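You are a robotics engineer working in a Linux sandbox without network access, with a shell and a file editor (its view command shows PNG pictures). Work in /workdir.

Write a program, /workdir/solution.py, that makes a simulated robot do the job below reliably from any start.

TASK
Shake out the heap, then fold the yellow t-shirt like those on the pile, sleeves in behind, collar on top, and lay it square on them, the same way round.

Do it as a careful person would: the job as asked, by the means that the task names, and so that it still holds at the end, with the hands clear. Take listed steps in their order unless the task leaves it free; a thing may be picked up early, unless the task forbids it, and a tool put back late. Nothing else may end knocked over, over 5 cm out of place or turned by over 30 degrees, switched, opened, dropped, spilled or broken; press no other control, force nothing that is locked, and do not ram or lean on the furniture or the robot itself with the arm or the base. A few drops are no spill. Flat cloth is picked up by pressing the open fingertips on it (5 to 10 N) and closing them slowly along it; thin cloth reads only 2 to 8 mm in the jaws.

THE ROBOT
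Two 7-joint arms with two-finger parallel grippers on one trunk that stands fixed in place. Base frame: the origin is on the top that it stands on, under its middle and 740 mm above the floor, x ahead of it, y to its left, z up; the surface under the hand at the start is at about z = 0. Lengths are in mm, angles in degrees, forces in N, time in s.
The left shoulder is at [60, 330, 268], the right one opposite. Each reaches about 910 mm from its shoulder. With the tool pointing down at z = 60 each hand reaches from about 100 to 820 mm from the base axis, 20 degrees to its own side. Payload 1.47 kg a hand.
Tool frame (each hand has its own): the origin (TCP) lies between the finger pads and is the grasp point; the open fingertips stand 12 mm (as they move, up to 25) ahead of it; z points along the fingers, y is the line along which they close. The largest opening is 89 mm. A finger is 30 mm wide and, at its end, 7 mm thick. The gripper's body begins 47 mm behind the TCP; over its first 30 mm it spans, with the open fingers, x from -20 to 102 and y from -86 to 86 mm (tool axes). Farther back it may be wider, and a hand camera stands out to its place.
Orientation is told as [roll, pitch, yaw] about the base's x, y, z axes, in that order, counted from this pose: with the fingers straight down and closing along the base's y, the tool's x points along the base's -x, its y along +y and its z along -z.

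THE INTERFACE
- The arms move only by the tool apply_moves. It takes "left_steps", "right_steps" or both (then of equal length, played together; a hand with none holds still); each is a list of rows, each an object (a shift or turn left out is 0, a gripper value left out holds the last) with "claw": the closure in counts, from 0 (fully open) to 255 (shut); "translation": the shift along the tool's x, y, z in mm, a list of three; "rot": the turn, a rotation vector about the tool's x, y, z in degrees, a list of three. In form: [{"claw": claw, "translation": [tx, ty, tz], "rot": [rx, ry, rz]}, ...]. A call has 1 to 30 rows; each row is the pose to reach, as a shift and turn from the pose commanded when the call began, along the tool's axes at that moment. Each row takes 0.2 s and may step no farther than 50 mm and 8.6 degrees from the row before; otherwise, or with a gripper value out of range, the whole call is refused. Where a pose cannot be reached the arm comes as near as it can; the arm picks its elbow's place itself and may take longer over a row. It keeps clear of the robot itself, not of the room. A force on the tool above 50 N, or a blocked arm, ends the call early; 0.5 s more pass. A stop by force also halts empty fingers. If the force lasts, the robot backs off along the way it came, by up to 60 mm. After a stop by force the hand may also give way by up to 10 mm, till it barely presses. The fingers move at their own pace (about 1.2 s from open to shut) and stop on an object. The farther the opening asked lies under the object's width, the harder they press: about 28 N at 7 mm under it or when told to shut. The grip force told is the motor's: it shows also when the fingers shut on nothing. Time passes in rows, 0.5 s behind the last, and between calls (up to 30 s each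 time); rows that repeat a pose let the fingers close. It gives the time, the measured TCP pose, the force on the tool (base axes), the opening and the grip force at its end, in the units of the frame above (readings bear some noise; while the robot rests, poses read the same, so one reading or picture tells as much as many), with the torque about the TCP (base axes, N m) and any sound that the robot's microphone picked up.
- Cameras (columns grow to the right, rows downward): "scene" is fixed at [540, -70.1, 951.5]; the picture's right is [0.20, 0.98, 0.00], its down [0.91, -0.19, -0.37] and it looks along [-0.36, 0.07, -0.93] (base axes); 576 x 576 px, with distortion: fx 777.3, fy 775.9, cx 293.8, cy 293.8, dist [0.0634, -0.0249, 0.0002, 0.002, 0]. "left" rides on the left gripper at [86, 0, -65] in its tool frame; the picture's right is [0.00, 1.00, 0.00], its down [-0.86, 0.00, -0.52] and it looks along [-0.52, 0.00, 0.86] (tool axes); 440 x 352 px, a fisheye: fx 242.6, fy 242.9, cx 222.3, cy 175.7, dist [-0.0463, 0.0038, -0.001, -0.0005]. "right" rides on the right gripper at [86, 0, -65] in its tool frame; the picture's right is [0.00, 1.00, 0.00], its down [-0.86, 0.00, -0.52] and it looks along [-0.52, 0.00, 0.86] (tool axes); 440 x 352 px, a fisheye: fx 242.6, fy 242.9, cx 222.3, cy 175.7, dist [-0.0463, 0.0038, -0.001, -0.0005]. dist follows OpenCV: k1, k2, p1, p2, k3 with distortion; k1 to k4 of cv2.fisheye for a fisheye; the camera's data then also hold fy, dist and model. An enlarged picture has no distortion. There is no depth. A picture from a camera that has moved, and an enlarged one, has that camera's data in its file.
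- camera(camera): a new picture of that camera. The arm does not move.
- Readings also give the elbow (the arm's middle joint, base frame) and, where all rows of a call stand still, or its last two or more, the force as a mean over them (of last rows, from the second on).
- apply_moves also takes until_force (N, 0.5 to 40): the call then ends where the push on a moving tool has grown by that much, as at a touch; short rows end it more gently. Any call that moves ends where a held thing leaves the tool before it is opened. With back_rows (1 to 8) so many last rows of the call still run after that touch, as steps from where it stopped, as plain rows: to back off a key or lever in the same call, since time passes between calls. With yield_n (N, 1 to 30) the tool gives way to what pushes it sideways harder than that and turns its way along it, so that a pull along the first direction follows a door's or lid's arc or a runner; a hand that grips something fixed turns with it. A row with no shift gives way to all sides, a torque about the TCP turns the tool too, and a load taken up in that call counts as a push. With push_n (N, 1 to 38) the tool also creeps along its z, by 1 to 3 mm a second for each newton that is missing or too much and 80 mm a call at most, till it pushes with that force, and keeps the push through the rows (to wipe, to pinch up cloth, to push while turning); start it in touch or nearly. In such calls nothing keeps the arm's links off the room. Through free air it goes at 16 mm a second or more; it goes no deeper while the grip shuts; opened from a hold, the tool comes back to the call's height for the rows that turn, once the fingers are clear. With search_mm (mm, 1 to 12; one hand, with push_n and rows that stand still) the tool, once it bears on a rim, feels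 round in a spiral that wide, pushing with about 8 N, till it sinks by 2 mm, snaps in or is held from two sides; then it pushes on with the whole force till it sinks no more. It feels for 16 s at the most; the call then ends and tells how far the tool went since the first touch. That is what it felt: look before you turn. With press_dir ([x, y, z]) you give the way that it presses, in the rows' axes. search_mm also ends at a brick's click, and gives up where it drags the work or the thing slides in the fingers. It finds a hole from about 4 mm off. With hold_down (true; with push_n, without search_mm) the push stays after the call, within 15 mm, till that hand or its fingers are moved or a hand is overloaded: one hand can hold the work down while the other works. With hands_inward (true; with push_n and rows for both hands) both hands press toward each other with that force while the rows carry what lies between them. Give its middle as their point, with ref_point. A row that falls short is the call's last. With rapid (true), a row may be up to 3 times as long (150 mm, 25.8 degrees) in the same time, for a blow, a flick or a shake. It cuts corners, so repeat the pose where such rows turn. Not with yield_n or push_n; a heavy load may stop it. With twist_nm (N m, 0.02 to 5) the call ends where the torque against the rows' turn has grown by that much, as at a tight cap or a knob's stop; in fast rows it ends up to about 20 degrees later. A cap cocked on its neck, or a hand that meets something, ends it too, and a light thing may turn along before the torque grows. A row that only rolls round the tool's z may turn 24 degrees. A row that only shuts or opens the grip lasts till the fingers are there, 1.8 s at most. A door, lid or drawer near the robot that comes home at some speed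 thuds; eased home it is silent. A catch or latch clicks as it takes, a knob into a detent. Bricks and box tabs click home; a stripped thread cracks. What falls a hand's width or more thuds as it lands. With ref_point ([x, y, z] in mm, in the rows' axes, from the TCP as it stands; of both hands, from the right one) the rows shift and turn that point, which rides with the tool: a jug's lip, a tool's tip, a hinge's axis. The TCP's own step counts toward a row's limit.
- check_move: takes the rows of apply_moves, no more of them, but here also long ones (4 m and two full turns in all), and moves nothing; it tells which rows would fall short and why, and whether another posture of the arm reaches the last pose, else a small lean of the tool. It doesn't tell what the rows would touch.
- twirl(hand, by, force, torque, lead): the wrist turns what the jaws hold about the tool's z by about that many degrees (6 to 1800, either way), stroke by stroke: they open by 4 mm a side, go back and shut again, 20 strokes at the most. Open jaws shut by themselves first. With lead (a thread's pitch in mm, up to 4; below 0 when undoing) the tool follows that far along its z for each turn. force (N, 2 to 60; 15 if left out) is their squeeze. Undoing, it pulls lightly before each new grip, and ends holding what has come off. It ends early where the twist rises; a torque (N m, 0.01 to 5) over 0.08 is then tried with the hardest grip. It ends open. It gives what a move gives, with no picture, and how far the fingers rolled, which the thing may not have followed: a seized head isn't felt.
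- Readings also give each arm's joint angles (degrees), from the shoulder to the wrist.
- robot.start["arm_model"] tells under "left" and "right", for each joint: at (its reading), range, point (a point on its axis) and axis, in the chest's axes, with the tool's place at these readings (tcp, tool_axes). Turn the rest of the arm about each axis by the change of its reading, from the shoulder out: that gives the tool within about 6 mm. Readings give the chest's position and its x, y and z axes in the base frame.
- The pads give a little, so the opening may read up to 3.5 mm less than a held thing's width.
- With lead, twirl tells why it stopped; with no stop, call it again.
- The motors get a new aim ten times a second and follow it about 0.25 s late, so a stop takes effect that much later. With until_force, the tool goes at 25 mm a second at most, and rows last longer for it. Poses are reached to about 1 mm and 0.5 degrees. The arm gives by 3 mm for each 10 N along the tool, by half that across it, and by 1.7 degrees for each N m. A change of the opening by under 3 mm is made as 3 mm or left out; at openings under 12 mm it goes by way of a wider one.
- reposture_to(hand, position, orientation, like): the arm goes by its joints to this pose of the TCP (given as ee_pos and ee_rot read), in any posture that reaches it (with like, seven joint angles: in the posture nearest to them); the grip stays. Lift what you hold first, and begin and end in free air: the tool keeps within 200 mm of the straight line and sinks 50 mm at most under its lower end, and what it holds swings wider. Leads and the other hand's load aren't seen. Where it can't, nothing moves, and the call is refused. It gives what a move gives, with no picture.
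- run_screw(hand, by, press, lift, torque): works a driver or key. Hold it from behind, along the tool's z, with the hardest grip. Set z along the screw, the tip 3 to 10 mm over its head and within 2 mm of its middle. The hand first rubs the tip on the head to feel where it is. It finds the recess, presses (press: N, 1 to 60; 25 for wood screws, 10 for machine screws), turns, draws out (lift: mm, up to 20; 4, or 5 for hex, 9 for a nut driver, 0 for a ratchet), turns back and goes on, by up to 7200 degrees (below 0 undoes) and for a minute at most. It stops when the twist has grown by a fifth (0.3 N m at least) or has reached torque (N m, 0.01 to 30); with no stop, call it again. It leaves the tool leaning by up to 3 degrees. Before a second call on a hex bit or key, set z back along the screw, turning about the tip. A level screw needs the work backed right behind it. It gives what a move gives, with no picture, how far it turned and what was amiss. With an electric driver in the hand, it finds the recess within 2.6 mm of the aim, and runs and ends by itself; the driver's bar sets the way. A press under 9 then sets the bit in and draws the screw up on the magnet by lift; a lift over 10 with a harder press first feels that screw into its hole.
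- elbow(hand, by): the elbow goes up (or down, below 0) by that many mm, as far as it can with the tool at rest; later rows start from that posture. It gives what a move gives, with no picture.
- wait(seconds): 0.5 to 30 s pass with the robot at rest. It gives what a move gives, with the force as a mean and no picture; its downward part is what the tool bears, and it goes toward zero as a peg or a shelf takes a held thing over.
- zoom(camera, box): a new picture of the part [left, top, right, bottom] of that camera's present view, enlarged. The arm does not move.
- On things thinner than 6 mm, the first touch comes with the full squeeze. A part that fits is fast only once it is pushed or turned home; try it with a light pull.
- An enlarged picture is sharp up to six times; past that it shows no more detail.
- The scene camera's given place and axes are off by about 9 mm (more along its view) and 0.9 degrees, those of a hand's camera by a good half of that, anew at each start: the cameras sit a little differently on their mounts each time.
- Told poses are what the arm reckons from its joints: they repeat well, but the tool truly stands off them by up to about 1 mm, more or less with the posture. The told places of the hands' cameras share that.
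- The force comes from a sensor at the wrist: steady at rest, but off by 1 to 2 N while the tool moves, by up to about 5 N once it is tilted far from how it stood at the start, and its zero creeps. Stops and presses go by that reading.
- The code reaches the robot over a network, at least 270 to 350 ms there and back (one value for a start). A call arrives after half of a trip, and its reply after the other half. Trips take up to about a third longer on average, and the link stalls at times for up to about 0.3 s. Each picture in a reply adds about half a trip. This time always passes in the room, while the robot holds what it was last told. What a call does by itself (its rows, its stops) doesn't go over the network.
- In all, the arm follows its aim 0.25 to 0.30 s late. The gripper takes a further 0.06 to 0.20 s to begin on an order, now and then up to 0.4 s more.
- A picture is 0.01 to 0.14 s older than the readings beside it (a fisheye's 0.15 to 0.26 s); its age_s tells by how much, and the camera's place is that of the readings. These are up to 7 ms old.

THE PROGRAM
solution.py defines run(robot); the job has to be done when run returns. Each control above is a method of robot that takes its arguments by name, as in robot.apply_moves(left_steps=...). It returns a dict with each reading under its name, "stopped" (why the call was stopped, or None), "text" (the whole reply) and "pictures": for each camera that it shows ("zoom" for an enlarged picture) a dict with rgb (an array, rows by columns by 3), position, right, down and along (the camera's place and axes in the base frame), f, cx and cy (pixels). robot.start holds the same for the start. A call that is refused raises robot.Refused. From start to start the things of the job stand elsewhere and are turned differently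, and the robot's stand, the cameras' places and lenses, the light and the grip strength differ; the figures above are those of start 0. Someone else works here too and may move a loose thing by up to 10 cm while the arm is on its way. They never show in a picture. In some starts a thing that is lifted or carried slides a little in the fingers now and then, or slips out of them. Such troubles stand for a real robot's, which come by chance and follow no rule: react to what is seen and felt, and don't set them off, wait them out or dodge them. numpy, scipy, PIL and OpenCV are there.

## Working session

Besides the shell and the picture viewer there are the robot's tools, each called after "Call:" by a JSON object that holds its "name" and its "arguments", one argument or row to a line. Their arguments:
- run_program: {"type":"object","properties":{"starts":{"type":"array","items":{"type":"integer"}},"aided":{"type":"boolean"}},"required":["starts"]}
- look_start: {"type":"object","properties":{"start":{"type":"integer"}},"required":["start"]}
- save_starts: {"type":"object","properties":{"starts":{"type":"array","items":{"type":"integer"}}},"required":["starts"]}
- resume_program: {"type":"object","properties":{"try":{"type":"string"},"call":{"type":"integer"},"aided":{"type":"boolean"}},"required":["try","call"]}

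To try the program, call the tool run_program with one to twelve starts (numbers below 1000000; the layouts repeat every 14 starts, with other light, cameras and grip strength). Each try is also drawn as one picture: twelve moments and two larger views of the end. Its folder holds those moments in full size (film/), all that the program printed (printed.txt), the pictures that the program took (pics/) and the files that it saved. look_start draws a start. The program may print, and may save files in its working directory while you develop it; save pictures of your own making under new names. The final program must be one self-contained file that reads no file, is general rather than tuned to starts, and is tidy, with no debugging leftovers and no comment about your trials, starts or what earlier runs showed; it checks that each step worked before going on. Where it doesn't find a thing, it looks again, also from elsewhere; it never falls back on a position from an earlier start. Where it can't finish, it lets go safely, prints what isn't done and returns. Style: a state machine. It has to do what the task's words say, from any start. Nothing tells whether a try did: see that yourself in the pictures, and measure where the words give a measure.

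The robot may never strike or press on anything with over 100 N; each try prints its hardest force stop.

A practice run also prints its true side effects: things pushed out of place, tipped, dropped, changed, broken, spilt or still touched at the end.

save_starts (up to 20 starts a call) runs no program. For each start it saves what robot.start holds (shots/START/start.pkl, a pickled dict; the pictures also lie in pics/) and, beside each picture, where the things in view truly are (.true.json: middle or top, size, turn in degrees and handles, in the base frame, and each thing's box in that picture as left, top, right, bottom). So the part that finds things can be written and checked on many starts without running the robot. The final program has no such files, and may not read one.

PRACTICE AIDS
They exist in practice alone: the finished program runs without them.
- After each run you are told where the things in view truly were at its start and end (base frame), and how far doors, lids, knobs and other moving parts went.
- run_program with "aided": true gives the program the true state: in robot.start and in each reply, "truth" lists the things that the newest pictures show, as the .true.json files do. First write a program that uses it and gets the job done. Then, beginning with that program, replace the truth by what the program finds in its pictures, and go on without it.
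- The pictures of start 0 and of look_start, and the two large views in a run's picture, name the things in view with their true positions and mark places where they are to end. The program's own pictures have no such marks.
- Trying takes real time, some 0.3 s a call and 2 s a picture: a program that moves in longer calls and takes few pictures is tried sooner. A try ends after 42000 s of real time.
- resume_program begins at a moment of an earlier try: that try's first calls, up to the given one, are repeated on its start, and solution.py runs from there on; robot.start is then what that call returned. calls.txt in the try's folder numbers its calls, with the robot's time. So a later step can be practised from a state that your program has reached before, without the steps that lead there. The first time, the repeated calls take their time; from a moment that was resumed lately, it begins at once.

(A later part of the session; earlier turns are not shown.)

```bash
cd /workdir && cat src/p0_head.py src/p1_motion.py
```

```text
"""Shake out the yellow t-shirt, fold it like those on the pile and lay it on them.

Lengths are in mm and angles in degrees. Work is done in the table's frame: the base frame turned
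about z so that x points straight at the table's far edge.
"""
import itertools
from collections import Counter
from dataclasses import dataclass, field, replace

import cv2
import numpy as np
from scipy.spatial.transform import Rotation

HANDS = ("left", "right")
SIDE = {"left": 1, "right": -1}
OTHER = {"left": "right", "right": "left"}


def unit(v):
    return np.asarray(v, float) / (np.linalg.norm(v) + 1e-9)


def bearing(v):
    return float(np.degrees(np.arctan2(v[1], v[0])))


def heading(angle):
    return np.array([np.cos(np.radians(angle)), np.sin(np.radians(angle))])


def leftward(v):
    return np.array([-v[1], v[0]])


def nearest(angle, to, period=360):
    """The angle that equals `angle` up to whole periods and lies nearest to `to`."""
    return to + (angle - to + period / 2) % period - period / 2


def angle_between(a, b):
    return nearest(bearing(b) - bearing(a), 0)


class Setback(Exception):
    """A step did not work; the scene has to be looked at anew."""


# ---------------------------------------------------------------------------------------------
# Arms: a model that foresees postures and clearances, and the moves built on it.
# A pose is [x, y, z, lean x, lean y, yaw]: where the fingertips are and which way they point.

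TOOL_DOWN = np.diag([-1.0, 1.0, -1.0])
FINGER = 25.0           # fingertips ahead of the TCP
FINGER_CORNER = 11.0    # half the width of a fingertip
ELBOW_RANGE = (42, 178)
WANTED_GAP = 22.0
WALL = 680.0            # free room behind the table's far edge
MOST_ROWS = 30
HAND_BALLS = np.array([  # x, y, z from the fingertips in tool axes, and radius
    [0, 0, -272, 48], [0, 0, -210, 42], [0, 0, -155, 42], [0, 28, -112, 38], [0, -28, -112, 38],
    [88, 0, -97, 24], [52, 0, -125, 14], [0, 44, -62, 24], [0, -44, -62, 24], [0, 0, -24, 26]], float)
BALL_RADII = np.r_[82, 82, 74, 74, 55, 55, 56, 56, 50, 48, 48, 48, 48, HAND_BALLS[:, 3]]
STAND, UPPER_ARM, WRIST, HAND = 4, 6, 10, 13    # where these parts end or begin among the balls
MAST_BALLS = np.array([[0, 0, 15, 56], [8, 0, 62, 46]]
                      + [[-5 - 0.07 * h, 0, 100 + h, 30] for h in range(0, 650, 50)], float)
LEAN_GRID = np.array([(a, b) for a in range(-32, 33, 8) for b in range(-32, 33, 8)
                      if np.hypot(a, b) <= 34], float)
MOST_LEAN = 66.0
PILE_TOP = 40.0


def tool_axes(poses):
    poses = np.atleast_2d(poses)
    zero = np.zeros(len(poses))
    lean = Rotation.from_rotvec(np.c_[poses[:, 4], -poses[:, 3], zero], degrees=True)
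    yaw = Rotation.from_rotvec(np.c_[zero, zero, poses[:, 5]], degrees=True)
    return (lean * yaw).as_matrix() @ TOOL_DOWN


def tcp_of(pose):
    """The TCP that brings the lowest corner of the fingertips to the pose's height."""
    axes = tool_axes(pose)[0]
    return pose[:3] - FINGER * axes[:, 2] + [0, 0, FINGER_CORNER * abs(axes[2, 0])]


def gaps(centres, radii, other_centres, other_radii):
    """Smallest gap between each set of balls and each of the other sets."""
    a = centres.reshape(-1, 3).astype(np.float32)
    b = other_centres.reshape(-1, 3).astype(np.float32)
    square = (a * a).sum(1)[:, None] + (b * b).sum(1) - 2 * a @ b.T
    apart = np.sqrt(np.maximum(square, 0)).reshape(len(centres), len(radii), len(other_centres), -1)
    return ((apart - other_radii.astype(np.float32)).min(3) - radii[:, None]).min(1)


def arm_gaps(left_balls, right_balls):
    """The gaps between postures of the two arms, with room for elbows and wrists to stray."""
    padded = np.r_[BALL_RADII[UPPER_ARM:HAND] + 12, BALL_RADII[HAND:]]
    return np.minimum(gaps(left_balls, BALL_RADII, right_balls, BALL_RADII),
                      gaps(left_balls[:, UPPER_ARM:], padded, right_balls[:, UPPER_ARM:], padded))


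class Arm:
    """Kinematics of one arm, for many postures at once."""

    def __init__(self, model, chest, frame):
        self.zero = np.array(model["at"], float)
        self.limits = np.array(model["range"], float)
        self.limits[3] = ELBOW_RANGE
        self.points = (np.array(model["point"]) + chest) @ frame.T
        self.axes = np.array([unit(a) for a in model["axis"]]) @ frame.T
        self.tool = frame @ np.array(model["tool_axes"]).T
        self.tip = frame @ (np.array(model["tcp"]) + chest) + FINGER * self.tool[:, 2]
        self.skews = np.array([np.cross(np.eye(3), a) for a in self.axes])
        self.shoulder = self.points[0]

    def chain(self, joints):
        turn = np.radians(joints - self.zero)[:, :, None, None]
        steps = np.eye(3) + np.sin(turn) * self.skews + (1 - np.cos(turn)) * (self.skews @ self.skews)
        rot = np.broadcast_to(np.eye(3), (len(joints), 3, 3))
        place, last = np.zeros((len(joints), 3)), np.zeros(3)
        points, axes = [], []
        for i in range(7):
            place = place + rot @ (self.points[i] - last)
            last = self.points[i]
            points.append(place)
            axes.append(rot @ self.axes[i])
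            rot = rot @ steps[:, i]
        return np.stack(points, 1), np.stack(axes, 1), place + rot @ (self.tip - last), rot @ self.tool

    def follow(self, joints, start, goals, pieces=4):
        """The postures in which straight moves to the goal poses end, and by how far they miss."""
        joints = np.tile(joints, (len(goals), 1))
        for share in [*np.linspace(0, 1, pieces + 1)[1:], 1, 1]:
            poses = start + share * (goals - start)
            points, axes, tip, tool = self.chain(joints)
            twist = np.cross(tool, tool_axes(poses), axis=1).sum(2) / 2
            error = np.c_[(poses[:, :3] - tip) / 300, twist]
            jacobian = np.concatenate([np.cross(axes, tip[:, None] - points) / 300, axes], 2)
            gram = jacobian.transpose(0, 2, 1) @ jacobian + 2e-3 * np.eye(6)
            joints = joints + np.degrees(jacobian @ np.linalg.solve(gram, error[..., None]))[..., 0]
        return joints, 300 * np.linalg.norm(error, axis=1)

    def upright(self, pose):
        """The posture with the elbow on top that reaches a pose."""
        azimuth = bearing(pose[:2] - self.shoulder[:2])
        joints = np.array([0.0, 0, 0, 110, 0, 70, 0])
        joints[0] = self.axes[0, 2] * (azimuth - bearing(self.chain(joints[None])[2][0] - self.shoulder))
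        seed = np.r_[self.chain(joints[None])[2][0], 0, 0, azimuth + 180]
        return self.follow(joints, seed, pose[None], 12)[0][0]

    def easy_lean(self, xy):
        """The hand leans to reach far out, and the other way to work close to its own stand."""
        out = np.asarray(xy) - self.shoulder[:2]
        return unit(out) * np.interp(np.linalg.norm(out), [90, 230, 620, 905], [-45, 0, 0, 58])

    def balls(self, joints):
        points, axes, tip, tool = self.chain(joints)
        shoulder, bend, elbow, wrist = (points[:, i] for i in (0, 2, 3, 4))
        forearm = ((wrist - elbow) * axes[:, 4]).sum(1)[:, None] * axes[:, 4]
        arm = [shoulder * [1, 1, 0.2], shoulder * [1, 1, 0.55],
               shoulder + 48 * axes[:, 1], shoulder - 48 * axes[:, 1],
               0.62 * shoulder + 0.38 * bend, 0.3 * shoulder + 0.7 * bend,
               elbow + 35 * axes[:, 3], elbow - 35 * axes[:, 3],
               wrist - 0.75 * forearm, wrist - 0.5 * forearm, wrist - 0.25 * forearm,
               wrist + 28 * axes[:, 5], wrist - 28 * axes[:, 5]]
        hand = tip[:, None] + HAND_BALLS[:, :3] @ tool.transpose(0, 2, 1)
        return np.concatenate([np.stack(arm, 1), hand], 1)


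@dataclass
class Aim:
    """Where one hand is to go. The lean is only a wish; without one the hand keeps its lean."""
    xy: object
    z: float
    yaw: float
    lean: object = (0, 0)
    level: bool = False     # both fingertips have to stay equally high


@dataclass
class Leg:
    """A straight stretch of motion of one or both hands."""
    aims: dict = field(default_factory=dict)
    jaws: dict = field(default_factory=dict)    # openings
    pace: float = 46                            # mm a row
    rest: int = 0                               # rows to stay at the end


@dataclass
class Plan:
    poses: dict
    joints: dict
    stations: list = field(default_factory=list)    # (leg, the poses along it)
    cost: float = 0.0
    worst: float = np.inf                           # least clearance, or less if out of reach
    safe: bool = True


class Arms:
    """Plans and plays the moves of both arms."""

    def __init__(self, robot):
        self.robot = robot
        self.reading = robot.start
        self.jaws = {hand: 89.0 for hand in HANDS}
        self.set_room(0.0, None, None)

    def set_room(self, angle, edge, pile):
        """Turn the frame to the table; its far edge and the pile bound the free room."""
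        start = self.robot.start
        self.frame = Rotation.from_euler("z", -angle, degrees=True).as_matrix()
        self.arm = {h: Arm(start["arm_model"][h], np.array(start["chest position"]), self.frame)
                    for h in HANDS}
        self.mast = MAST_BALLS[:, :3] @ self.frame.T
        self.edge, self.pile = edge, pile
        self.pose = {h: self.measured(h) for h in HANDS}

    def joints(self, hand):
        return np.array(self.reading[hand + "_joint angles"], float)

    def opening(self, hand):
        return self.reading[hand + "_opening"]

    def measured(self, hand, yaw_near=None):
        rot = Rotation.from_euler("xyz", self.reading[hand + "_ee_rot"], degrees=True).as_matrix()
        axes = self.frame @ rot @ TOOL_DOWN
        tip = self.frame @ self.reading[hand + "_ee_pos"] + FINGER * axes[:, 2]
        tip[2] -= FINGER_CORNER * abs(axes[2, 0])
        lean = unit(axes[:2, 2]) * np.degrees(np.arctan2(np.hypot(*axes[:2, 2]), -axes[2, 2]))
        spin = TOOL_DOWN @ tool_axes(np.r_[tip, lean, 0])[0].T @ axes @ TOOL_DOWN
        if yaw_near is None:
            yaw_near = self.easy_yaw(hand, tip) + SIDE[hand] * self.joints(hand)[6]
        return np.r_[tip, lean, nearest(bearing(spin[:, 0]), yaw_near)]

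    def easy_yaw(self, hand, xy):
        """The yaw at which the wrist is in the middle of its range."""
        return bearing(np.asarray(xy)[:2] - self.arm[hand].shoulder[:2]) + 180

    def yaws(self, hand, xy, closing):
        """The two yaws at which the fingers close along a direction."""
        first = nearest(bearing(closing) - 90, self.easy_yaw(hand, xy), 180)
        return first, nearest(first + 180, self.easy_yaw(hand, xy))

    def room_gap(self, balls):
        """Clearance of each posture from the table, the things on it, the wall and its own stand."""
        moving, radii = balls[:, STAND:], BALL_RADII[STAND:]
        gap = gaps(moving, radii, self.mast[None], MAST_BALLS[:, 3])[:, 0]
        own = np.linalg.norm(balls[:, WRIST:, None] - balls[:, None, :STAND], axis=3)
        gap = np.minimum(gap, (own - BALL_RADII[WRIST:, None] - BALL_RADII[:STAND]).min((1, 2)))
        own = np.linalg.norm(balls[:, HAND:, None] - balls[:, None, STAND:UPPER_ARM], axis=3)
        gap = np.minimum(gap, (own - BALL_RADII[HAND:, None] - BALL_RADII[STAND:UPPER_ARM]).min((1, 2)) + 8)
        above = moving[..., 2] - radii
        gap = np.minimum(gap, above[:, :-1].min(1) + 8)
        if self.pile is not None:
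            beyond = self.pile.centre[1] - moving[..., 1] + radii
            behind = moving[..., 0] - radii - (self.edge - WALL)
            low = np.maximum(150 - beyond, above - 120)
            tall = np.maximum(380 - beyond, above - 500)
            back = np.maximum.reduce([200 - beyond, above - 320, behind - 280])
            pile = 3 * np.maximum(self.pile.outside(moving[..., :2]) - radii - 6, above - PILE_TOP + 14)
            gap = np.minimum(gap, np.minimum.reduce([behind, low, tall, back, pile]).min(1))
        return gap

    def _choices(self, hand, plan, aim):
        """Candidate poses for a hand's next station with their postures, balls, costs and margins."""
        arm, pose, joints = self.arm[hand], plan.poses[hand], plan.joints[hand]
        if aim is None:
            return pose[None], joints[None], arm.balls(joints[None]), np.zeros(1), np.full(1, np.inf)
        if aim.lean is None:
            leans = wish = pose[None, 3:5]
        elif aim.level:
            wish = aim.lean
            leans = np.arange(-56, 57, 4.0)[:, None] * heading(aim.yaw)
        else:
            wish = aim.lean
            leans = LEAN_GRID + wish
            leans = leans[np.linalg.norm(leans, axis=1) < MOST_LEAN]
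        goals = np.array([[*aim.xy, aim.z, *lean, aim.yaw] for lean in leans])
        postures, miss = arm.follow(joints, pose, goals)
        balls = arm.balls(postures)
        slack = np.minimum(postures - arm.limits[:, 0], arm.limits[:, 1] - postures).min(1)
        margin = np.minimum.reduce([self.room_gap(balls), 4 * slack, 30 - 5 * miss])
        cost = (((leans - wish) / 20) ** 2 + ((leans - pose[3:5]) / 30) ** 2).sum(1)
        cost += (((postures - joints) / 80) ** 2).sum(1) + (np.maximum(WANTED_GAP - margin, 0) / 7) ** 2
        return goals, postures, balls, cost, margin

    def clearance(self):
        balls = [self.arm[h].balls(self.joints(h)[None]) for h in HANDS]
        return min(arm_gaps(*balls)[0, 0], *(self.room_gap(b)[0] for b in balls))

    def plan(self, legs, least=-9):
        """Choose the leans along some legs so that the arms reach and stay clear."""
        plan = Plan(dict(self.pose), {h: self.joints(h) for h in HANDS})
        least = min(least, self.clearance() - 3)
        for leg in legs:
            start = dict(plan.poses)
            shifts = {h: np.r_[a.xy, a.z, a.yaw] - start[h][[0, 1, 2, 5]] for h, a in leg.aims.items()}
            pieces = max([1] + [round(np.linalg.norm(s * [1, 1, 1, 2]) / 100) for s in shifts.values()])
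            poses = []
            for share in np.arange(1, pieces + 1) / pieces:
                aims = {}
                for h, a in leg.aims.items():
                    x, y, z, yaw = start[h][[0, 1, 2, 5]] + share * shifts[h]
                    lean = None if a.lean is None else self.arm[h].easy_lean((x, y)) + a.lean
                    aims[h] = Aim((x, y), z, yaw, lean, a.level and share == 1)
                left, right = (self._choices(h, plan, aims.get(h)) for h in HANDS)
                between = arm_gaps(left[2], right[2])
                cost = left[3][:, None] + right[3] + (np.maximum(WANTED_GAP - between, 0) / 7) ** 2
                i, j = np.unravel_index(cost.argmin(), cost.shape)
                joints = {"left": left[1][i], "right": right[1][j]}
                passing = arm_gaps(*(self.arm[h].balls(np.linspace(plan.joints[h], joints[h], 5)[1:])
                                     for h in HANDS))
                plan.poses, plan.joints = {"left": left[0][i], "right": right[0][j]}, joints
                plan.cost += cost[i, j]
                plan.worst = min(plan.worst, passing.diagonal().min(), left[4][i], right[4][j])
                if plan.worst < least:
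                    plan.safe = False
                    return plan
                poses.append(plan.poses)
            plan.stations.append((leg, poses))
        return plan

    def best(self, options, legs_of, least=0):
        """The option whose legs are the easiest for the arms, or None if none is safe."""
        plans = [self.plan(legs_of(option), least) for option in options]
        costs = [(plan.cost, i) for i, plan in enumerate(plans) if plan.safe]
        return options[min(costs)[1]] if costs else None

    def first_clear(self, ways, least):
        """The first of some lists of legs that keeps a clearance, or else the last one."""
        for legs in ways:
            if self.plan(legs, least).worst >= least:
                break
        return legs

    def move(self, legs, **stops):
        plan = self.plan(legs)
        if not plan.safe:
            raise Setback("a move is out of reach or too tight")
        hands = [h for h in HANDS if any(h in leg.aims or h in leg.jaws for leg in legs)]
        rows, last = [], self.pose
        turn_limit = 22 if stops.get("rapid") else 7.8
        for leg, stations in plan.stations:
            line = [last] + stations
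            lengths = [max(max(np.linalg.norm(tcp_of(b[h]) - tcp_of(a[h])) / leg.pace,
                               np.linalg.norm(b[h][3:] - a[h][3:]) / turn_limit, 1e-3) for h in hands)
                       for a, b in zip(line, stations)]
            marks = np.r_[0, np.cumsum(lengths)]
            count = max(1, int(np.ceil(marks[-1] - 0.01)))
            for mark in np.r_[np.linspace(0, marks[-1], count + 1)[1:], [marks[-1]] * leg.rest]:
                poses = {h: np.array([np.interp(mark, marks, values)
                                      for values in zip(*(p[h] for p in line))]) for h in hands}
                rows.append((poses, leg.jaws))
            last = stations[-1]
        size = int(np.ceil(len(rows) / np.ceil(len(rows) / MOST_ROWS)))
        for first in range(0, len(rows), size):
            if self._play(rows[first:first + size], stops):
                return True
        return False

    def _play(self, rows, stops):
        """Send one call's rows; tells whether it ended at the force asked for."""
        steps = {}
        for hand in rows[0][0]:
            axes, tcp = tool_axes(self.pose[hand])[0], tcp_of(self.pose[hand])
            steps[hand + "_steps"] = []
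            for poses, jaws in rows:
                turn = Rotation.from_matrix(axes.T @ tool_axes(poses[hand])[0])
                row = {"translation": (axes.T @ (tcp_of(poses[hand]) - tcp)).tolist(),
                       "rot": turn.as_rotvec(degrees=True).tolist()}
                if hand in jaws:
                    self.jaws[hand] = jaws[hand]
                    row["claw"] = int(round(np.interp(jaws[hand], [0, 8.1, 88.8], [255, 230, 0])))
                steps[hand + "_steps"].append(row)
        self.reading = self.robot.apply_moves(**steps, **stops)
        stopped, short = self.reading["stopped"], False
        for hand, goal in rows[-1][0].items():
            pose = self.measured(hand, goal[5])
            missed = np.linalg.norm((pose - goal) * [1, 1, 0.4, 2, 2, 2]) > 10
            self.pose[hand] = self.measured(hand) if missed else pose if stopped else goal
            short |= missed
        if stopped and "until_force" in stops and "left the tool" not in stopped:
            return True
        if stopped or short:
            raise Setback(stopped or "an arm fell short")
        return False

    def swing_gap(self, hand, posture, other_posture):
        """The least clearance while an arm goes to a posture by its joints."""
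        way = self.arm[hand].balls(np.linspace(self.joints(hand), posture, 12))
        other = self.arm[OTHER[hand]].balls(other_posture[None])
        return min(gaps(way, BALL_RADII, other, BALL_RADII)[1:].min(), self.room_gap(way)[1:].min() + 10)

    def settle(self, hand, pose):
        """Bring an empty hand to a pose by its joints, with the elbow on top, unless it stands so."""
        posture = self.arm[hand].upright(pose)
        if np.abs(posture - self.joints(hand)).max() < 12:
            return True
        if self.swing_gap(hand, posture, self.joints(OTHER[hand])) < 0:
            return False
        rot = Rotation.from_matrix(self.frame.T @ tool_axes(pose)[0] @ TOOL_DOWN)
        try:
            self.reading = self.robot.reposture_to(
                hand=hand, position=(self.frame.T @ tcp_of(pose)).tolist(),
                orientation=rot.as_euler("xyz", degrees=True).tolist(), like=posture.tolist())
        except self.robot.Refused:
            return False
        self.pose[hand] = self.measured(hand)
        return not self.reading["stopped"]
```

```bash
cd /workdir && cat src/p2_vision.py
```

```text
# ---------------------------------------------------------------------------------------------
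# Seeing: pictures are redrawn as maps of a level plane, and shapes are measured on these.

MAP_CORNER = np.array([660.0, 560.0])   # x and y of a map's first pixel
MAP_SIZE = (960, 540)
PIXEL = 1.5


def to_pixels(xy):
    return ((MAP_CORNER - np.asarray(xy)) / PIXEL)[..., ::-1]


def to_plane(pixels):
    return MAP_CORNER - np.asarray(pixels, float)[..., ::-1] * PIXEL


def disc(radius):
    size = 2 * int(radius / PIXEL) + 1
    return cv2.getStructuringElement(cv2.MORPH_ELLIPSE, (size, size))


def plane_to_picture(picture, frame, height):
    """The homography from a map's pixels to those of an enlarged picture."""
    axes = np.array([picture["right"], picture["down"], picture["along"]]) @ frame.T
    lens = np.array([[picture["f"], 0, picture["cx"]], [0, picture["f"], picture["cy"]], [0, 0, 1]])
    corner = np.r_[MAP_CORNER, height] - frame @ picture["position"]
    return lens @ axes @ np.c_[[0, -PIXEL, 0], [-PIXEL, 0, 0], corner]


def remounted(picture, error):
    """A picture's camera data set right by the turn and shift of the camera on its mount."""
    axes = np.array([picture["right"], picture["down"], picture["along"]])
    right, down, along = Rotation.from_rotvec(error[:3], degrees=True).as_matrix() @ axes
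    return {**picture, "right": right, "down": down, "along": along,
            "position": picture["position"] + error[3:] @ axes}


class View:
    """An enlarged picture as a map of the plane at some height."""

    def __init__(self, picture, frame, height):
        self.rgb = cv2.warpPerspective(
            np.ascontiguousarray(picture["rgb"]), plane_to_picture(picture, frame, height), MAP_SIZE,
            flags=cv2.INTER_LINEAR | cv2.WARP_INVERSE_MAP)
        self.hue, self.colour, self.light = cv2.split(
            cv2.cvtColor(cv2.GaussianBlur(self.rgb, (3, 3), 0), cv2.COLOR_RGB2HSV))

    def tinted(self, low, high, colour):
        hue = (self.hue.astype(int) - low) % 180 <= high - low
        return (hue & (self.colour > colour) & (self.light > 22)).astype(np.uint8)

    def shapes(self, mask):
        mask = cv2.morphologyEx(mask, cv2.MORPH_CLOSE, disc(3))
        mask = cv2.morphologyEx(mask, cv2.MORPH_OPEN, disc(3))
        contours = cv2.findContours(mask, cv2.RETR_EXTERNAL, cv2.CHAIN_APPROX_NONE)[0]
        contours = [c for c in contours if cv2.contourArea(c) * PIXEL ** 2 > 6000]
        return sorted((Shape(c) for c in contours), key=lambda s: -s.area)

    def shirt(self):
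        return next(iter(self.shapes(self.tinted(11, 32, 135))), None)

    def pile(self):
        """The red shape that is most like a folded shirt."""
        for shape in self.shapes(self.tinted(-12, 9, 105)):
            if 170 < shape.size.min() and shape.size.max() < 300 and shape.fill > 0.8:
                return shape
        return None

    def print_area(self, shape):
        """How much of the red print on the shirt's front shows within a shape."""
        return float((self.tinted(-12, 9, 105) & cv2.erode(shape.mask, disc(9))).sum()) * PIXEL ** 2

    def collar_way(self, shape):
        """The way from a folded shirt's middle to the side with the collar's seams, and how clearly."""
        light = np.log(self.light + 8.0)
        seams = np.maximum(cv2.GaussianBlur(light, (0, 0), 4) - cv2.GaussianBlur(light, (0, 0), 1.2), 0)
        inner = np.argwhere(cv2.erode(shape.mask, disc(16)))
        offsets, values = to_plane(inner[:, ::-1]) - shape.centre, seams[tuple(inner.T)]
        ways = [heading(shape.angle + turn) for turn in (0, 90, 180, 270)]
        scores = [np.mean(values[(offsets @ w > 35) & (np.abs(offsets @ leftward(w)) < 45)] ** 2) for w in ways]
        order = np.argsort(scores)
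        return ways[order[-1]], scores[order[-1]] / scores[order[-2]]


def far_edge(views):
    """Bearing and distance of the line at which the blue top ends over the green floor."""
    points, normals = [], []
    for view in views:
        blue = cv2.GaussianBlur(view.tinted(88, 125, 35).astype(np.float32), (0, 0), 2.5)
        green = cv2.GaussianBlur(view.tinted(36, 87, 35).astype(np.float32), (0, 0), 2.5)
        at = np.nonzero((np.abs(blue - green) < 0.25) & (blue + green > 0.7))
        points.append(to_plane(np.c_[at[1], at[0]]))
        normals.append(np.stack([slope[at] for slope in np.gradient(blue - green)], 1))
    points, normals = np.vstack(points), np.vstack(normals)
    normals /= np.linalg.norm(normals, axis=1, keepdims=True) + 1e-9
    best = np.zeros(len(points), bool)
    for angle in np.arange(-65, 65.5, 1.0):
        distance = points @ heading(angle)
        facing = (normals @ heading(angle) > 0.9) & (distance > 250)
        if facing.any():
            counts = np.convolve(np.bincount((distance[facing] / 4).astype(int)), np.ones(3), "same")
            on_line = facing & (np.abs(distance - 4 * counts.argmax() - 2) < 6)
            best = on_line if on_line.sum() > best.sum() else best
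    if best.sum() < 150:
        return None
    dx, dy, x, y = cv2.fitLine(points[best].astype(np.float32), cv2.DIST_HUBER, 0, 0.01, 0.01).ravel()
    angle = nearest(bearing((dx, dy)) - 90, 0, 180)
    return angle, float(np.array([x, y]) @ heading(angle))


def mount_errors(shots, frame, edge):
    """How each hand's camera sits on its mount: the errors with which all maps of the table agree."""
    spread = np.array([0.6, 0.6, 0.6, 4.0, 4.0, 4.0])
    ahead = to_plane(np.c_[np.zeros(MAP_SIZE[1]), np.arange(MAP_SIZE[1])])[:, :1]
    errors = {hand: np.zeros(6) for hand in HANDS}

    def marks(picture, blur):
        """Where the top is blue and where it bears light lines, and where it is bare enough to tell."""
        view = View(picture, frame, 0)
        blue, green = view.tinted(86, 115, 45), view.tinted(36, 85, 30)
        blue &= view.light > 0.6 * np.median(view.light[blue > 0])
        bare = cv2.erode(cv2.morphologyEx(blue | green, cv2.MORPH_CLOSE, disc(3)), disc(6))
        bare = (bare * (ahead > 75) * (ahead < edge + 40)).astype(np.float32)
        light = np.log(view.light + np.float32(8))
        lines = np.clip(8 * (light - cv2.medianBlur(light, 5)), 0, 1) * (ahead < edge - 12)
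        layers = np.dstack([blue * bare, lines * bare, bare]).astype(np.float32)
        layers = cv2.GaussianBlur(layers, (0, 0), blur / PIXEL)
        return layers[..., :2] / (layers[..., 2:] + 1e-4), layers[..., 2] > 0.7

    for blur in (14, 14, 8, 8, 4, 4, 2.5, 2.5, 2.5):
        step = max(2, int(blur / PIXEL / 1.5))
        rows, columns = np.mgrid[0:MAP_SIZE[1]:step, 0:MAP_SIZE[0]:step]
        pixels = np.stack([columns, rows], -1).astype(float)
        maps = []
        for hand, raw in shots:
            picture = remounted(raw, errors[hand])
            values, seen = marks(picture, blur)
            down, across = (slope[::step, ::step] for slope in np.gradient(values, axis=(0, 1)))
            back = np.linalg.inv(plane_to_picture(picture, frame, 0))
            change = np.zeros(rows.shape + (2, 12), np.float32)
            for k, nudge in enumerate(np.diag(spread)):
                moved = back @ plane_to_picture(remounted(raw, errors[hand] + nudge), frame, 0)
                flow = cv2.perspectiveTransform(pixels, moved) - pixels
                change[..., 6 * HANDS.index(hand) + k] = across * flow[..., :1] + down * flow[..., 1:]
            maps.append((values[::step, ::step], seen[::step, ::step], change))
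        slopes, misfits = [], []
        for (values, seen, change), (values2, seen2, change2) in itertools.combinations(maps, 2):
            both = seen & seen2
            slopes.append((change[both] - change2[both]).reshape(-1, 12))
            misfits.append((values[both] - values2[both]).ravel())
        slopes, misfits = np.vstack(slopes), np.concatenate(misfits)
        weighted = slopes.T * (4 / (1 + (misfits / 0.25) ** 2))
        now = np.concatenate([errors[hand] / spread for hand in HANDS])
        now -= np.linalg.solve(weighted @ slopes + np.eye(12), weighted @ misfits + now)
        errors = {"left": now[:6] * spread, "right": now[6:] * spread}
    return errors


@dataclass
class Tip:
    index: int      # of its point in the outline
    xy: object
    way: object     # where it points
    cover: float    # the cloth's share of a disc round it


@dataclass
class Edge:
    left: Tip       # as seen from inside the shape
    right: Tip
    out: object
    span: float
    dent: float
    bulge: float


@dataclass
class Neck:
    xy: object
    up: object
    misfit: float


class Shape:
    """The outline of a piece of cloth."""

    def __init__(self, contour):
        self.mask = cv2.drawContours(np.zeros(MAP_SIZE[::-1], np.uint8), [contour], -1, 1, -1)
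        self.pixels = contour[:, 0]
        self.points = to_plane(self.pixels)
        self.area = cv2.contourArea(contour) * PIXEL ** 2
        centre, size, self.angle = cv2.minAreaRect(self.points.astype(np.float32))
        self.centre, self.size = np.array(centre), np.array(size)
        self.fill = self.area / self.size.prod()

    def outside(self, xy):
        """How far points lie outside the rectangle round the shape."""
        axes = np.array([heading(self.angle), heading(self.angle + 90)])
        return (np.abs((xy - self.centre) @ axes.T) - self.size / 2).max(-1)

    def tips(self, radius=50):
        """The corners and points that stand out, the sharpest first."""
        kernel = disc(radius).astype(np.float32)
        cover = cv2.filter2D(self.mask.astype(np.float32), -1, kernel / kernel.sum())
        cover = cover[self.pixels[:, 1], self.pixels[:, 0]]
        cloth = to_plane(np.argwhere(self.mask)[:, ::-1])
        tips = []
        for i in np.argsort(cover):
            if cover[i] > 0.42:
                break
            if all(np.linalg.norm(self.points[i] - tip.xy) > radius for tip in tips):
                near = cloth[np.linalg.norm(cloth - self.points[i], axis=1) < radius]
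                tips.append(Tip(i, self.points[i], unit(self.points[i] - near.mean(0)), cover[i]))
        return tips

    def end(self, way):
        """The tip that lies farthest one way."""
        index = np.argmax(self.points @ way)
        xy = self.points[index]
        near = self.points[np.linalg.norm(self.points - xy, axis=1) < 50]
        return Tip(index, xy, unit(xy - near.mean(0)), 0.0)

    def reach(self, way, across):
        """How far the outline goes one way, at some offsets to the left of that way."""
        depth, offset = self.points @ way, self.points @ leftward(way)
        return np.array([depth[np.abs(offset - a) < 2].max(initial=-1e4) for a in np.atleast_1d(across)])

    def side(self, way, start, end):
        """The straight line fitted to the outline's side that faces one way, between two points."""
        across = np.linspace(start @ leftward(way), end @ leftward(way), 24)
        depth = self.reach(way, across)
        slope, level = np.polyfit(across, depth, 1)
        normal = unit(way - slope * leftward(way))
        return Line(normal, level * (normal @ way), np.abs(depth - slope * across - level).max())

    def fold(self, way):
        """Of a packet whose collar lies one way: the fold, the sides left and right of that way, its length."""
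        depth, left = self.points @ way, leftward(way)
        fold = self.side(-way, self.centre - 70 * left, self.centre + 70 * left)
        sides = [self.side(out, way * (depth.min() + 20), way * (depth.min() + 140)) for out in (left, -left)]
        return fold, sides, -float(fold.beyond(self.points).min())

    def neck(self, up, across, half, search=60):
        """The collar's middle near some offset: the outline dips there and is mirrored about it."""
        steps = np.arange(0, half, 3.0)
        for _ in range(2):
            offsets = across + np.arange(-search - half, search + half, 1.5)
            depth = self.reach(up, offsets)
            fits = []
            for centre in across + np.arange(-search, search, 1.5):
                left, right = (np.interp(centre + side * steps, offsets, depth) for side in (1, -1))
                slope = (left - right) @ steps / (2 * steps @ steps)
                mean = (left + right) / 2
                dip = mean[(steps > 40) & (steps < 70)].max() - mean[0]
                misfit = np.abs(left - right - 2 * slope * steps).mean() - 0.2 * np.std(mean)
                if min(left.min(), right.min()) > -1e3 and 4 < dip < 35:
                    fits.append((misfit, centre, slope, left[0]))
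            if not fits:
                return None
            misfit, centre, slope, level = min(fits)
            xy = up * level + leftward(up) * centre
            up = unit(up - slope * leftward(up))
            across, search = xy @ leftward(up), 20
        return Neck(xy, up, misfit) if misfit < 1.5 else None

    def far_neck(self):
        """The neck of a shirt whose shoulders lie open on the side away from the robot."""
        ups = [heading(angle) for angle in (-20, 0, 20)]
        necks = [self.neck(up, self.centre @ leftward(up), 115, 150) for up in ups]
        return min((n for n in necks if n and n.up[0] > 0.7), key=lambda n: n.misfit, default=None)

    def edges(self):
        """Each two tips, with the way that the outline between them faces and how far it strays."""
        tips = sorted(self.tips(), key=lambda tip: tip.index)
        for a, b in itertools.permutations(tips, 2):
            part = np.roll(self.points, -a.index, 0)[:(b.index - a.index) % len(self.points) + 1]
            out = -leftward(unit(b.xy - a.xy))
            stray = (part - a.xy) @ out
            yield Edge(b, a, out, np.linalg.norm(b.xy - a.xy), -stray.min(), stray.max())

    def hem(self, width):
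        """The straight edge of about this length that has a square corner at each end."""
        def square(tip, way):
            return 0.19 < tip.cover < 0.34 and tip.way @ unit(way) > 0.9

        found = [e for e in self.edges() if abs(e.span / width - 1) < 0.12 and max(e.dent, e.bulge) < 22
                 and square(e.left, e.out + leftward(e.out)) and square(e.right, e.out - leftward(e.out))]
        return min(found, key=lambda e: max(e.dent, e.bulge) + 100 * abs(e.span / width - 1), default=None)

    def free_edges(self):
        """The edges away from the robot whose ends may be two neighbouring corners, the likeliest first."""
        found = [e for e in self.edges() if 195 < e.span < 500 and e.out[0] > -0.4 and e.dent < 45 and e.bulge < 90]
        return sorted(found, key=lambda e: e.left.cover + e.right.cover - 0.15 * e.out[0]
                      + (4 * e.dent + e.bulge - e.span) / 1000)


@dataclass
class Line:
    normal: object
    level: float
    rough: float = 0.0      # the outline's largest distance from it

    def shifted(self, by):
        return Line(self.normal, self.level + by)

    def beyond(self, xy):
        return np.asarray(xy) @ self.normal - self.level

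    def meet(self, other):
        return np.linalg.solve([self.normal, other.normal], [self.level, other.level])


class Crosswise:
    """A shirt that lies along the table's edge with its hem to the right."""

    def __init__(self, shape, folded_width, sides_folded=False):
        self.out = np.array([1.0, 0])
        for _ in range(2):
            self.axis = leftward(self.out)
            first, self.top = (shape.points @ self.axis).min(), (shape.points @ self.axis).max()
            start, shoulder, armpit = (self.axis * at for at in (first + 45, self.top - 60, self.top - 215))
            self.near = shape.side(-self.out, start, shoulder)
            self.far = shape.side(self.out, start, shoulder if sides_folded else armpit)
            self.out = unit(self.far.normal - self.near.normal * sides_folded)
        self.axis = leftward(self.out)
        first, self.top = (shape.points @ self.axis).min(), (shape.points @ self.axis).max()
        corner = self.far.meet(Line(self.axis, first))
        self.hem = shape.side(-self.axis, corner - 25 * self.out, corner - 175 * self.out)
        self.length = self.top - self.hem.meet(self.far.shifted(-100)) @ self.axis
        self.widths = [-self.near.beyond(self.far.meet(Line(self.axis, at))) for at in (first + 30, self.top - 50)]
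        self.beyond = self.far.beyond(shape.points).max()      # the sleeve, or what sticks out
        self.hem_skew = abs(angle_between(self.hem.normal, -self.axis))
        self.taper = abs(angle_between(self.far.normal, -self.near.normal))
        neck = shape.neck(self.axis, self.near.level - folded_width / 2, 75, 45)
        self.collar = -float(self.near.beyond(neck.xy)) if neck else np.inf     # from the near side
```

```bash
cd /workdir && sed -n 1,330p src/p3_task.py
```

```text
# ---------------------------------------------------------------------------------------------
# The job: a state machine. Each state returns the next one.

VIEW_BOX = [60, 0, 380, 270]    # the part of a hand camera's picture that the fingers leave free
CLOTH_TOP = 4.0
PILE_RIM = 4.0                  # the pile's rounded rim, which its outline leaves out
HEM_PER_WIDTH = 1.69            # a shirt's width, in widths of a folded one
JAWS = 42.0                     # opening with which a pinch begins
BITE = 25.0                     # how far inside an edge the inner finger lands
SLEEVE_OUT = 0.0                # how far outside the side seam's line a sleeve is held to hang the shirt
CUFF_OUT = 45.0                 # and to fold it in
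LOOP = 8.0                      # cloth that a fold's bend takes up
FLAP_LEAN = 30.0
FLAP_END = 22.0                 # height at which a side is let go
HALF_END = 34.0                 # and the hem
TRAIL_HEIGHTS = [0, 45, 70, 100, 142, 200, 280, 340]    # a hand that drags cloth at such a height ...
TRAIL_GAINS = [0, 10, 22, 42, 75, 127, 200, 258]        # ... draws it so much farther than on the table
HANG = 485.0                    # height of the hands when the shirt is shaken
SIDE_HANG = 440.0
STRETCH = 25.0                  # how much the cloth gives when it is drawn taut
SIDE_SLACK = 12.0
HEM_TURN = -75.0                # how the hand at the hem's corner turns to hold the shirt by its side
SLEEVE_TWIST = -60.0
SLEEVE_LOOP = 30.0
CARRY_BITE = 40.0
CARRY_JAWS = 64.0
CARRY_PRESS = 1.0
SWING = (1.3, 50)
MOST_STEPS = 120

HEAPED, LAID, ONE_SIDE_FOLDED, SIDES_FOLDED, FOLDED = range(5)


@dataclass
class Grip:
    """A pinch: the inner finger lands on the spot, the outer one sweeps in from the way outward."""
    spot: object
    out: object
    jaws: float = JAWS
    z: float = 0.3
    yaw: float = 0.0
    loop: float = 20.0      # cloth that a fold takes up, in its bend and under the fingertips
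    twist: float = 0.0      # how the hand turns during a fold
    smooths: bool = True    # whether the opened fingers stroke the edge flat after a fold


def trail_height(gain):
    return float(np.interp(gain, TRAIL_GAINS, TRAIL_HEIGHTS))


def turned_yaws(grips, across):
    """The hands' yaws once they have turned the line from the right grip to the left one to a way."""
    turn = angle_between(grips["left"].spot - grips["right"].spot, across)
    return {hand: grip.yaw + turn for hand, grip in grips.items()}


def pinch_legs(grips):
    """Press the open fingertips on the cloth and close them slowly along it."""
    legs = [Leg({h: Aim(g.spot + g.out * g.jaws / 2, g.z + z, g.yaw, level=True) for h, g in grips.items()},
                {h: g.jaws for h, g in grips.items()}) for z in (110, 22)]
    for i, share in enumerate([1, 0.75, 0.5, 0.25, 0, 0, 0]):
        aims = {}
        for hand, grip in grips.items():
            opening = share * grip.jaws
            drawn_back = np.interp(opening, [0, 8, 19, 33, 47, 61], [0.6, 0, -0.3, 0.1, 1.3, 3.9])
            xy = grip.spot + grip.out * (opening / 2 + 0.6 * (i == 5))
            aims[hand] = Aim(xy, grip.z - drawn_back, grip.yaw, None)
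        legs.append(Leg(aims, {h: share * g.jaws for h, g in grips.items()}, pace=8, rest=int(i == 0)))
    return legs


def parting_legs(aims, away=(0, 0), still=()):
    """Open the fingers where they are and draw them off the cloth; some may only rise."""
    def leg(out, up, leans, **how):
        return Leg({h: Aim(a.xy + np.multiply(away, out * (h not in still)), a.z + up, a.yaw, leans(a))
                    for h, a in aims.items()}, **how)

    return [leg(0, 3, lambda aim: None, jaws={h: 40 for h in aims}, rest=2),
            leg(26, 16, lambda aim: aim.lean, pace=15), leg(28, 95, lambda aim: (0, 0))]


def fold_legs(grips, line, height):
    """Carry the grips over a line and let them go on its other side."""
    legs = []
    for angle in (40, 90, 135, 180):
        aims, share = {}, angle / 180
        for hand, grip in grips.items():
            radius = line.beyond(grip.spot)
            xy = grip.spot + line.normal * (radius * (np.cos(np.radians(angle)) - 1) + grip.loop * share)
            z = 0.75 * radius * np.sin(np.radians(angle)) + height * share
            aims[hand] = Aim(xy, z, grip.yaw + grip.twist * min(angle / 135, 1),
                             line.normal * FLAP_LEAN * max(2 * share - 1, 0))
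        legs.append(Leg(aims, pace=28))
    return legs + parting_legs(legs[-1].aims, -line.normal, [h for h, g in grips.items() if not g.smooths])


class Job:
    def __init__(self, robot):
        self.robot = robot
        self.arms = Arms(robot)
        self.errors = {hand: np.zeros(6) for hand in HANDS}
        self.edge = self.middle = self.fold_line = None
        self.pile = self.collar_way = self.width = self.length = None
        self.view = self.shirt = self.lay = None
        self.stage = HEAPED
        self.by_hem = False         # whether the hands are thought to hold the hem
        self.sleeve_lead = 0.0      # how much farther out the sleeve is held than the hem
        self.drag_errors = {hand: 0.0 for hand in HANDS}    # by how much each hand draws the shirt too far
        self.turned_over = False    # whether the last lay began from well seen grips
        self.drape_error = np.zeros(2)
        self.tried_tips = []
        self.setbacks = Counter()
        self.undone = "the table was not surveyed"

    def run(self):
        state = self.survey
        for _ in range(MOST_STEPS):
            try:
                state = state()
            except (Setback, self.robot.Refused) as setback:
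                print(f"{state.__name__}: {setback}")
                self.setbacks[state.__name__] += 1
                if self.setbacks[state.__name__] % 3 == 0:
                    self.stage = HEAPED
                state = self.let_go
            if state is None:
                break
        else:
            self.let_go()
        print(f"Not done: {self.undone}." if self.undone else "The shirt lies folded on the pile.")

    # Looking

    def picture(self, hand):
        return self.robot.zoom(camera=hand, box=VIEW_BOX)["pictures"]["zoom"]

    def see(self, hand, height=CLOTH_TOP):
        return View(remounted(self.picture(hand), self.errors[hand]), self.arms.frame, height)

    def lookout(self, shift=0, height=440):
        return Aim((max(self.edge - 210, 215), self.middle + shift), height, 180, (15, 0))

    def aside(self, hand, clear_of=None):
        """Where an idle hand waits, out of the view and away from a place."""
        away = 370 if clear_of is None else max(370, SIDE[hand] * (clear_of[1] - self.middle) + 330)
        x = max(self.edge - 30, self.arms.arm[hand].shoulder[0] + 220)
        return Aim((x, self.middle + SIDE[hand] * away), 330, 180)

    def travel(self, aims, jaws=None):
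        """Move both hands through the air: together or one after the other, whichever is clearer."""
        ways = [[Leg(aims, jaws or {})]]
        if not self.arms.plan(ways[0]).worst > 12 and len(aims) == 2:
            for hand in HANDS:
                ways.append([Leg({hand: aims[hand]}, jaws or {}), Leg({OTHER[hand]: aims[OTHER[hand]]})])
                ways.append([Leg({hand: self.aside(hand)}, jaws or {})]
                            + [Leg({h: aims[h]}) for h in (OTHER[hand], hand)])
            ways = [self.arms.best(ways, lambda legs: legs, -5) or ways[0]]
        self.arms.move(ways[0])

    def stand_back(self):
        """Bring the left camera over the work and the right hand out of its view."""
        aims = {"left": self.lookout(10), "right": self.aside("right")}
        self.travel(aims, {hand: 89 for hand in HANDS})
        for hand in HANDS:
            self.arms.settle(hand, self.arms.pose[hand])

    def look_at_pile(self, height=PILE_TOP):
        centre = self.pile.centre
        self.travel({"left": self.aside("left"),
                     "right": Aim(centre + [40, 0], 340, self.arms.easy_yaw("right", centre), (8, 0))},
                    {"right": 89})
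        return self.see("right", height)

    def note_pile(self, view):
        pile = view.pile()
        if pile is not None:
            self.pile = self.arms.pile = pile
            self.collar_way = view.collar_way(pile)[0]
            self.length = np.ptp(pile.points @ self.collar_way) + 2 * PILE_RIM
            self.width = np.ptp(pile.points @ leftward(self.collar_way)) + 2 * PILE_RIM
        return pile is not None

    def lay_out(self, angle):
        """Choose the free part of the table on which the shirt is spread and folded."""
        self.arms.set_room(angle, self.edge, self.pile)
        self.middle = max(self.pile.points[:, 1].max() + 250,
                          min(0, 1.2 * (self.arms.arm["left"].shoulder[1] - 330)))
        self.fold_line = float(np.interp(self.edge, [400, 450, 500], [84, 128, 160]))

    @property
    def half_shirt(self):
        return HEM_PER_WIDTH * self.width / 2

    # Handling cloth

    def level(self, xy):
        """The height of what lies under the cloth."""
        return PILE_TOP if self.pile.outside(xy) < 0 else 0.0

    def tip_grip(self, tip):
        spot = tip.xy - 36 * tip.way
        return Grip(spot, tip.way, 50, self.level(spot) + 0.3)

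    def sleeve_grip(self, shape, seam, most):
        """The grip on a sleeve's upper edge, up to some way outside the line of the side seam."""
        up = leftward(seam.normal)
        top = (shape.points @ up).max()
        for outside in np.arange(most, -26, -4):
            line = seam.shifted(outside)
            reach = shape.reach(up, [-line.level, -line.level - 12])
            spot = line.meet(Line(up, reach[0] - BITE - 2))
            if reach.min() > top - 120 and spot[0] < self.edge - 5 and self.pile.outside(spot) > 45:
                return Grip(spot, up, loop=SLEEVE_LOOP, twist=SLEEVE_TWIST, smooths=False)
        raise Setback("no sleeve is seen")

    def far_side_grips(self, sleeve_out):
        lay = self.lay
        return {"left": self.sleeve_grip(self.shirt, lay.far, sleeve_out),
                "right": Grip(lay.far.shifted(-BITE).meet(lay.hem.shifted(-19)), lay.out)}

    def choose_grips(self, pairings, legs_of, least=0):
        """Of some ways to share out grips, and the two yaws of each hand, the easiest for the arms."""
        options = []
        for grips in pairings:
            choices = [self.arms.yaws(h, g.spot, g.out) for h, g in grips.items()]
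            for yaws in itertools.product(*choices):
                options.append({h: replace(g, yaw=yaw) for (h, g), yaw in zip(grips.items(), yaws)})
        return self.arms.best(options, lambda grips: pinch_legs(grips) + legs_of(grips), least)

    def pinch(self, grips):
        if grips is None:
            raise Setback("the cloth is out of reach")
        self.arms.move(pinch_legs(grips))
        self.check_hold(grips)

    def holds(self, hand):
        return self.arms.jaws[hand] == 0 and self.arms.opening(hand) > 0.9

    def check_hold(self, hands):
        for hand in hands:
            if not self.holds(hand):
                raise Setback(f"the {hand} hand holds no cloth")

    def release(self, hands, away=(0, 0)):
        poses = {h: self.arms.pose[h] for h in hands}
        self.arms.move(parting_legs({h: Aim(p[:2], p[2], p[5]) for h, p in poses.items()}, away))

    def yaws(self):
        return {hand: self.arms.pose[hand][5] for hand in HANDS}

    def pair(self, x, z, span, yaws, lean=(0, 0), rise=0, lead=0, shift=0, **leg):
        """A leg that holds the hands abreast; the left one may be higher or nearer."""
        return Leg({h: Aim((x - lead * (h == "left"), self.middle + shift + SIDE[h] * span / 2),
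                           z + rise * (h == "left"), yaws[h], lean) for h in HANDS}, **leg)

    def lift_legs(self, grips, height):
        """Raise two grips and bring them abreast, turning the cloth between them as needed."""
        left, right = (grips[h].spot for h in HANDS)
        span, turn = min(np.linalg.norm(left - right), 320), angle_between(left - right, (0, 1))
        centre = (left + right) / 4 + np.array([self.edge - 60, self.middle]) / 2
        across = heading(90 - turn / 2) * span / 2
        return [Leg({h: Aim(g.spot, g.z + 120, g.yaw) for h, g in grips.items()}),
                Leg({h: Aim(centre + SIDE[h] * across, 310, g.yaw + turn / 2) for h, g in grips.items()}),
                self.pair(self.edge - 60, height, span - 15, turned_yaws(grips, (0, 1)))]

    def stretch(self, height, most, rise=0):
        """Draw the hands apart till the cloth between them is taut; tells its length at ease."""
        self.check_hold(HANDS)
        leg = self.pair(self.edge - 60, height, most, self.yaws(), rise=rise, pace=8)
        if not self.arms.move([leg], until_force=3):
            raise Setback("the cloth did not come taut")
        return self.arms.pose["left"][1] - self.arms.pose["right"][1] - STRETCH

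    def shake(self, height, span, rise=0):
        swings = [(0, 0), (90, -40), (-40, 0), (90, -40), (-40, 0), (0, 0)]
        legs = [self.pair(self.edge - 60 + x, height + z, span, self.yaws(), rise=rise, pace=140) for x, z in swings]
        legs[-1].rest = 2
        self.arms.move(legs, rapid=True)
        self.check_hold(HANDS)

    def drag_legs(self, height, span, yaws, flat_x, least_x, lead=0, shift=0):
        """Hang the cloth over the table's edge and draw it smooth over that.

        It ends lying as if the right hand had drawn it along the table to some x, and the left
        one by a lead farther; the hands rise instead of coming nearer than the least x.
        """
        gain = max(least_x + max(lead, 0) - flat_x, 10)
        return [self.pair(self.edge + 45, height - 60, span, yaws, rise=lead, shift=shift),
                self.pair(self.edge + 45, 170, span, yaws, rise=lead, shift=shift),
                self.pair(self.edge - 90, 80, span, yaws, lead=lead, shift=shift),
                self.pair(flat_x + gain, trail_height(gain), span, yaws, lead=lead, shift=shift, pace=36)]

    def lay_legs(self, span, yaws):
        """Lay the hanging shirt down so that its lower end lies flat on the table."""
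        span = min(span, 440)
        return self.drag_legs(HANG, span, yaws, self.edge - 420, 180) + [self.pair(190, 65, span, yaws)]

    def hem_lay_legs(self, span, yaws):
        """The same for a shirt that hangs by its hem: its right sleeve is to lie clear of the pile."""
        shift = float(np.clip(40 - self.middle, 0, 40))
        return self.drag_legs(HANG, span, yaws, self.edge - 470, 180, shift=shift) + [
            self.pair(190, 140, span, yaws, shift=shift)]

    def side_lay_legs(self, span, yaws, lead, least_x=170):
        """Lay down the shirt that hangs by its side, and fold that side back over it."""
        flap, errors = self.half_shirt - BITE - self.width / 2, self.drag_errors
        legs = self.drag_legs(SIDE_HANG, span, yaws, self.fold_line - flap + errors["right"], least_x,
                              lead + errors["right"] - errors["left"])
        legs += [self.pair(self.fold_line + 14, flap + 8, span - SIDE_SLACK / 2, yaws, (-FLAP_LEAN / 2, 0),
                           rise=lead, pace=28),
                 self.pair(self.fold_line + flap - LOOP, FLAP_END, span - SIDE_SLACK, yaws, (-FLAP_LEAN, 0),
                           lead=-lead, pace=20)]
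        return legs + parting_legs(legs[-1].aims, (1, 0))

    # States

    def survey(self):
        """Find the table's far edge and the pile, and set the hands' cameras right."""
        arms = self.arms
        poses = {"left": np.array([320, 0, 420, 15, 0, 180.0]), "right": np.array([500, -380, 340, 0, 0, 180.0])}
        postures = {h: arms.arm[h].upright(poses[h]) for h in HANDS}
        first = max(HANDS, key=lambda h: min(arms.swing_gap(h, postures[h], arms.joints(OTHER[h])),
                                             arms.swing_gap(OTHER[h], postures[OTHER[h]], postures[h])))
        for hand in (first, OTHER[first]):
            arms.settle(hand, poses[hand])
        for shift in ((0, 0), (60, -90), (60, 110)):
            arms.move([Leg({h: Aim(p[:2] + shift, p[2], p[5], p[3:5]) for h, p in poses.items()})])
            shots = [(hand, self.picture(hand)) for hand in HANDS]
            table = far_edge([View(picture, arms.frame, 0) for _, picture in shots])
```

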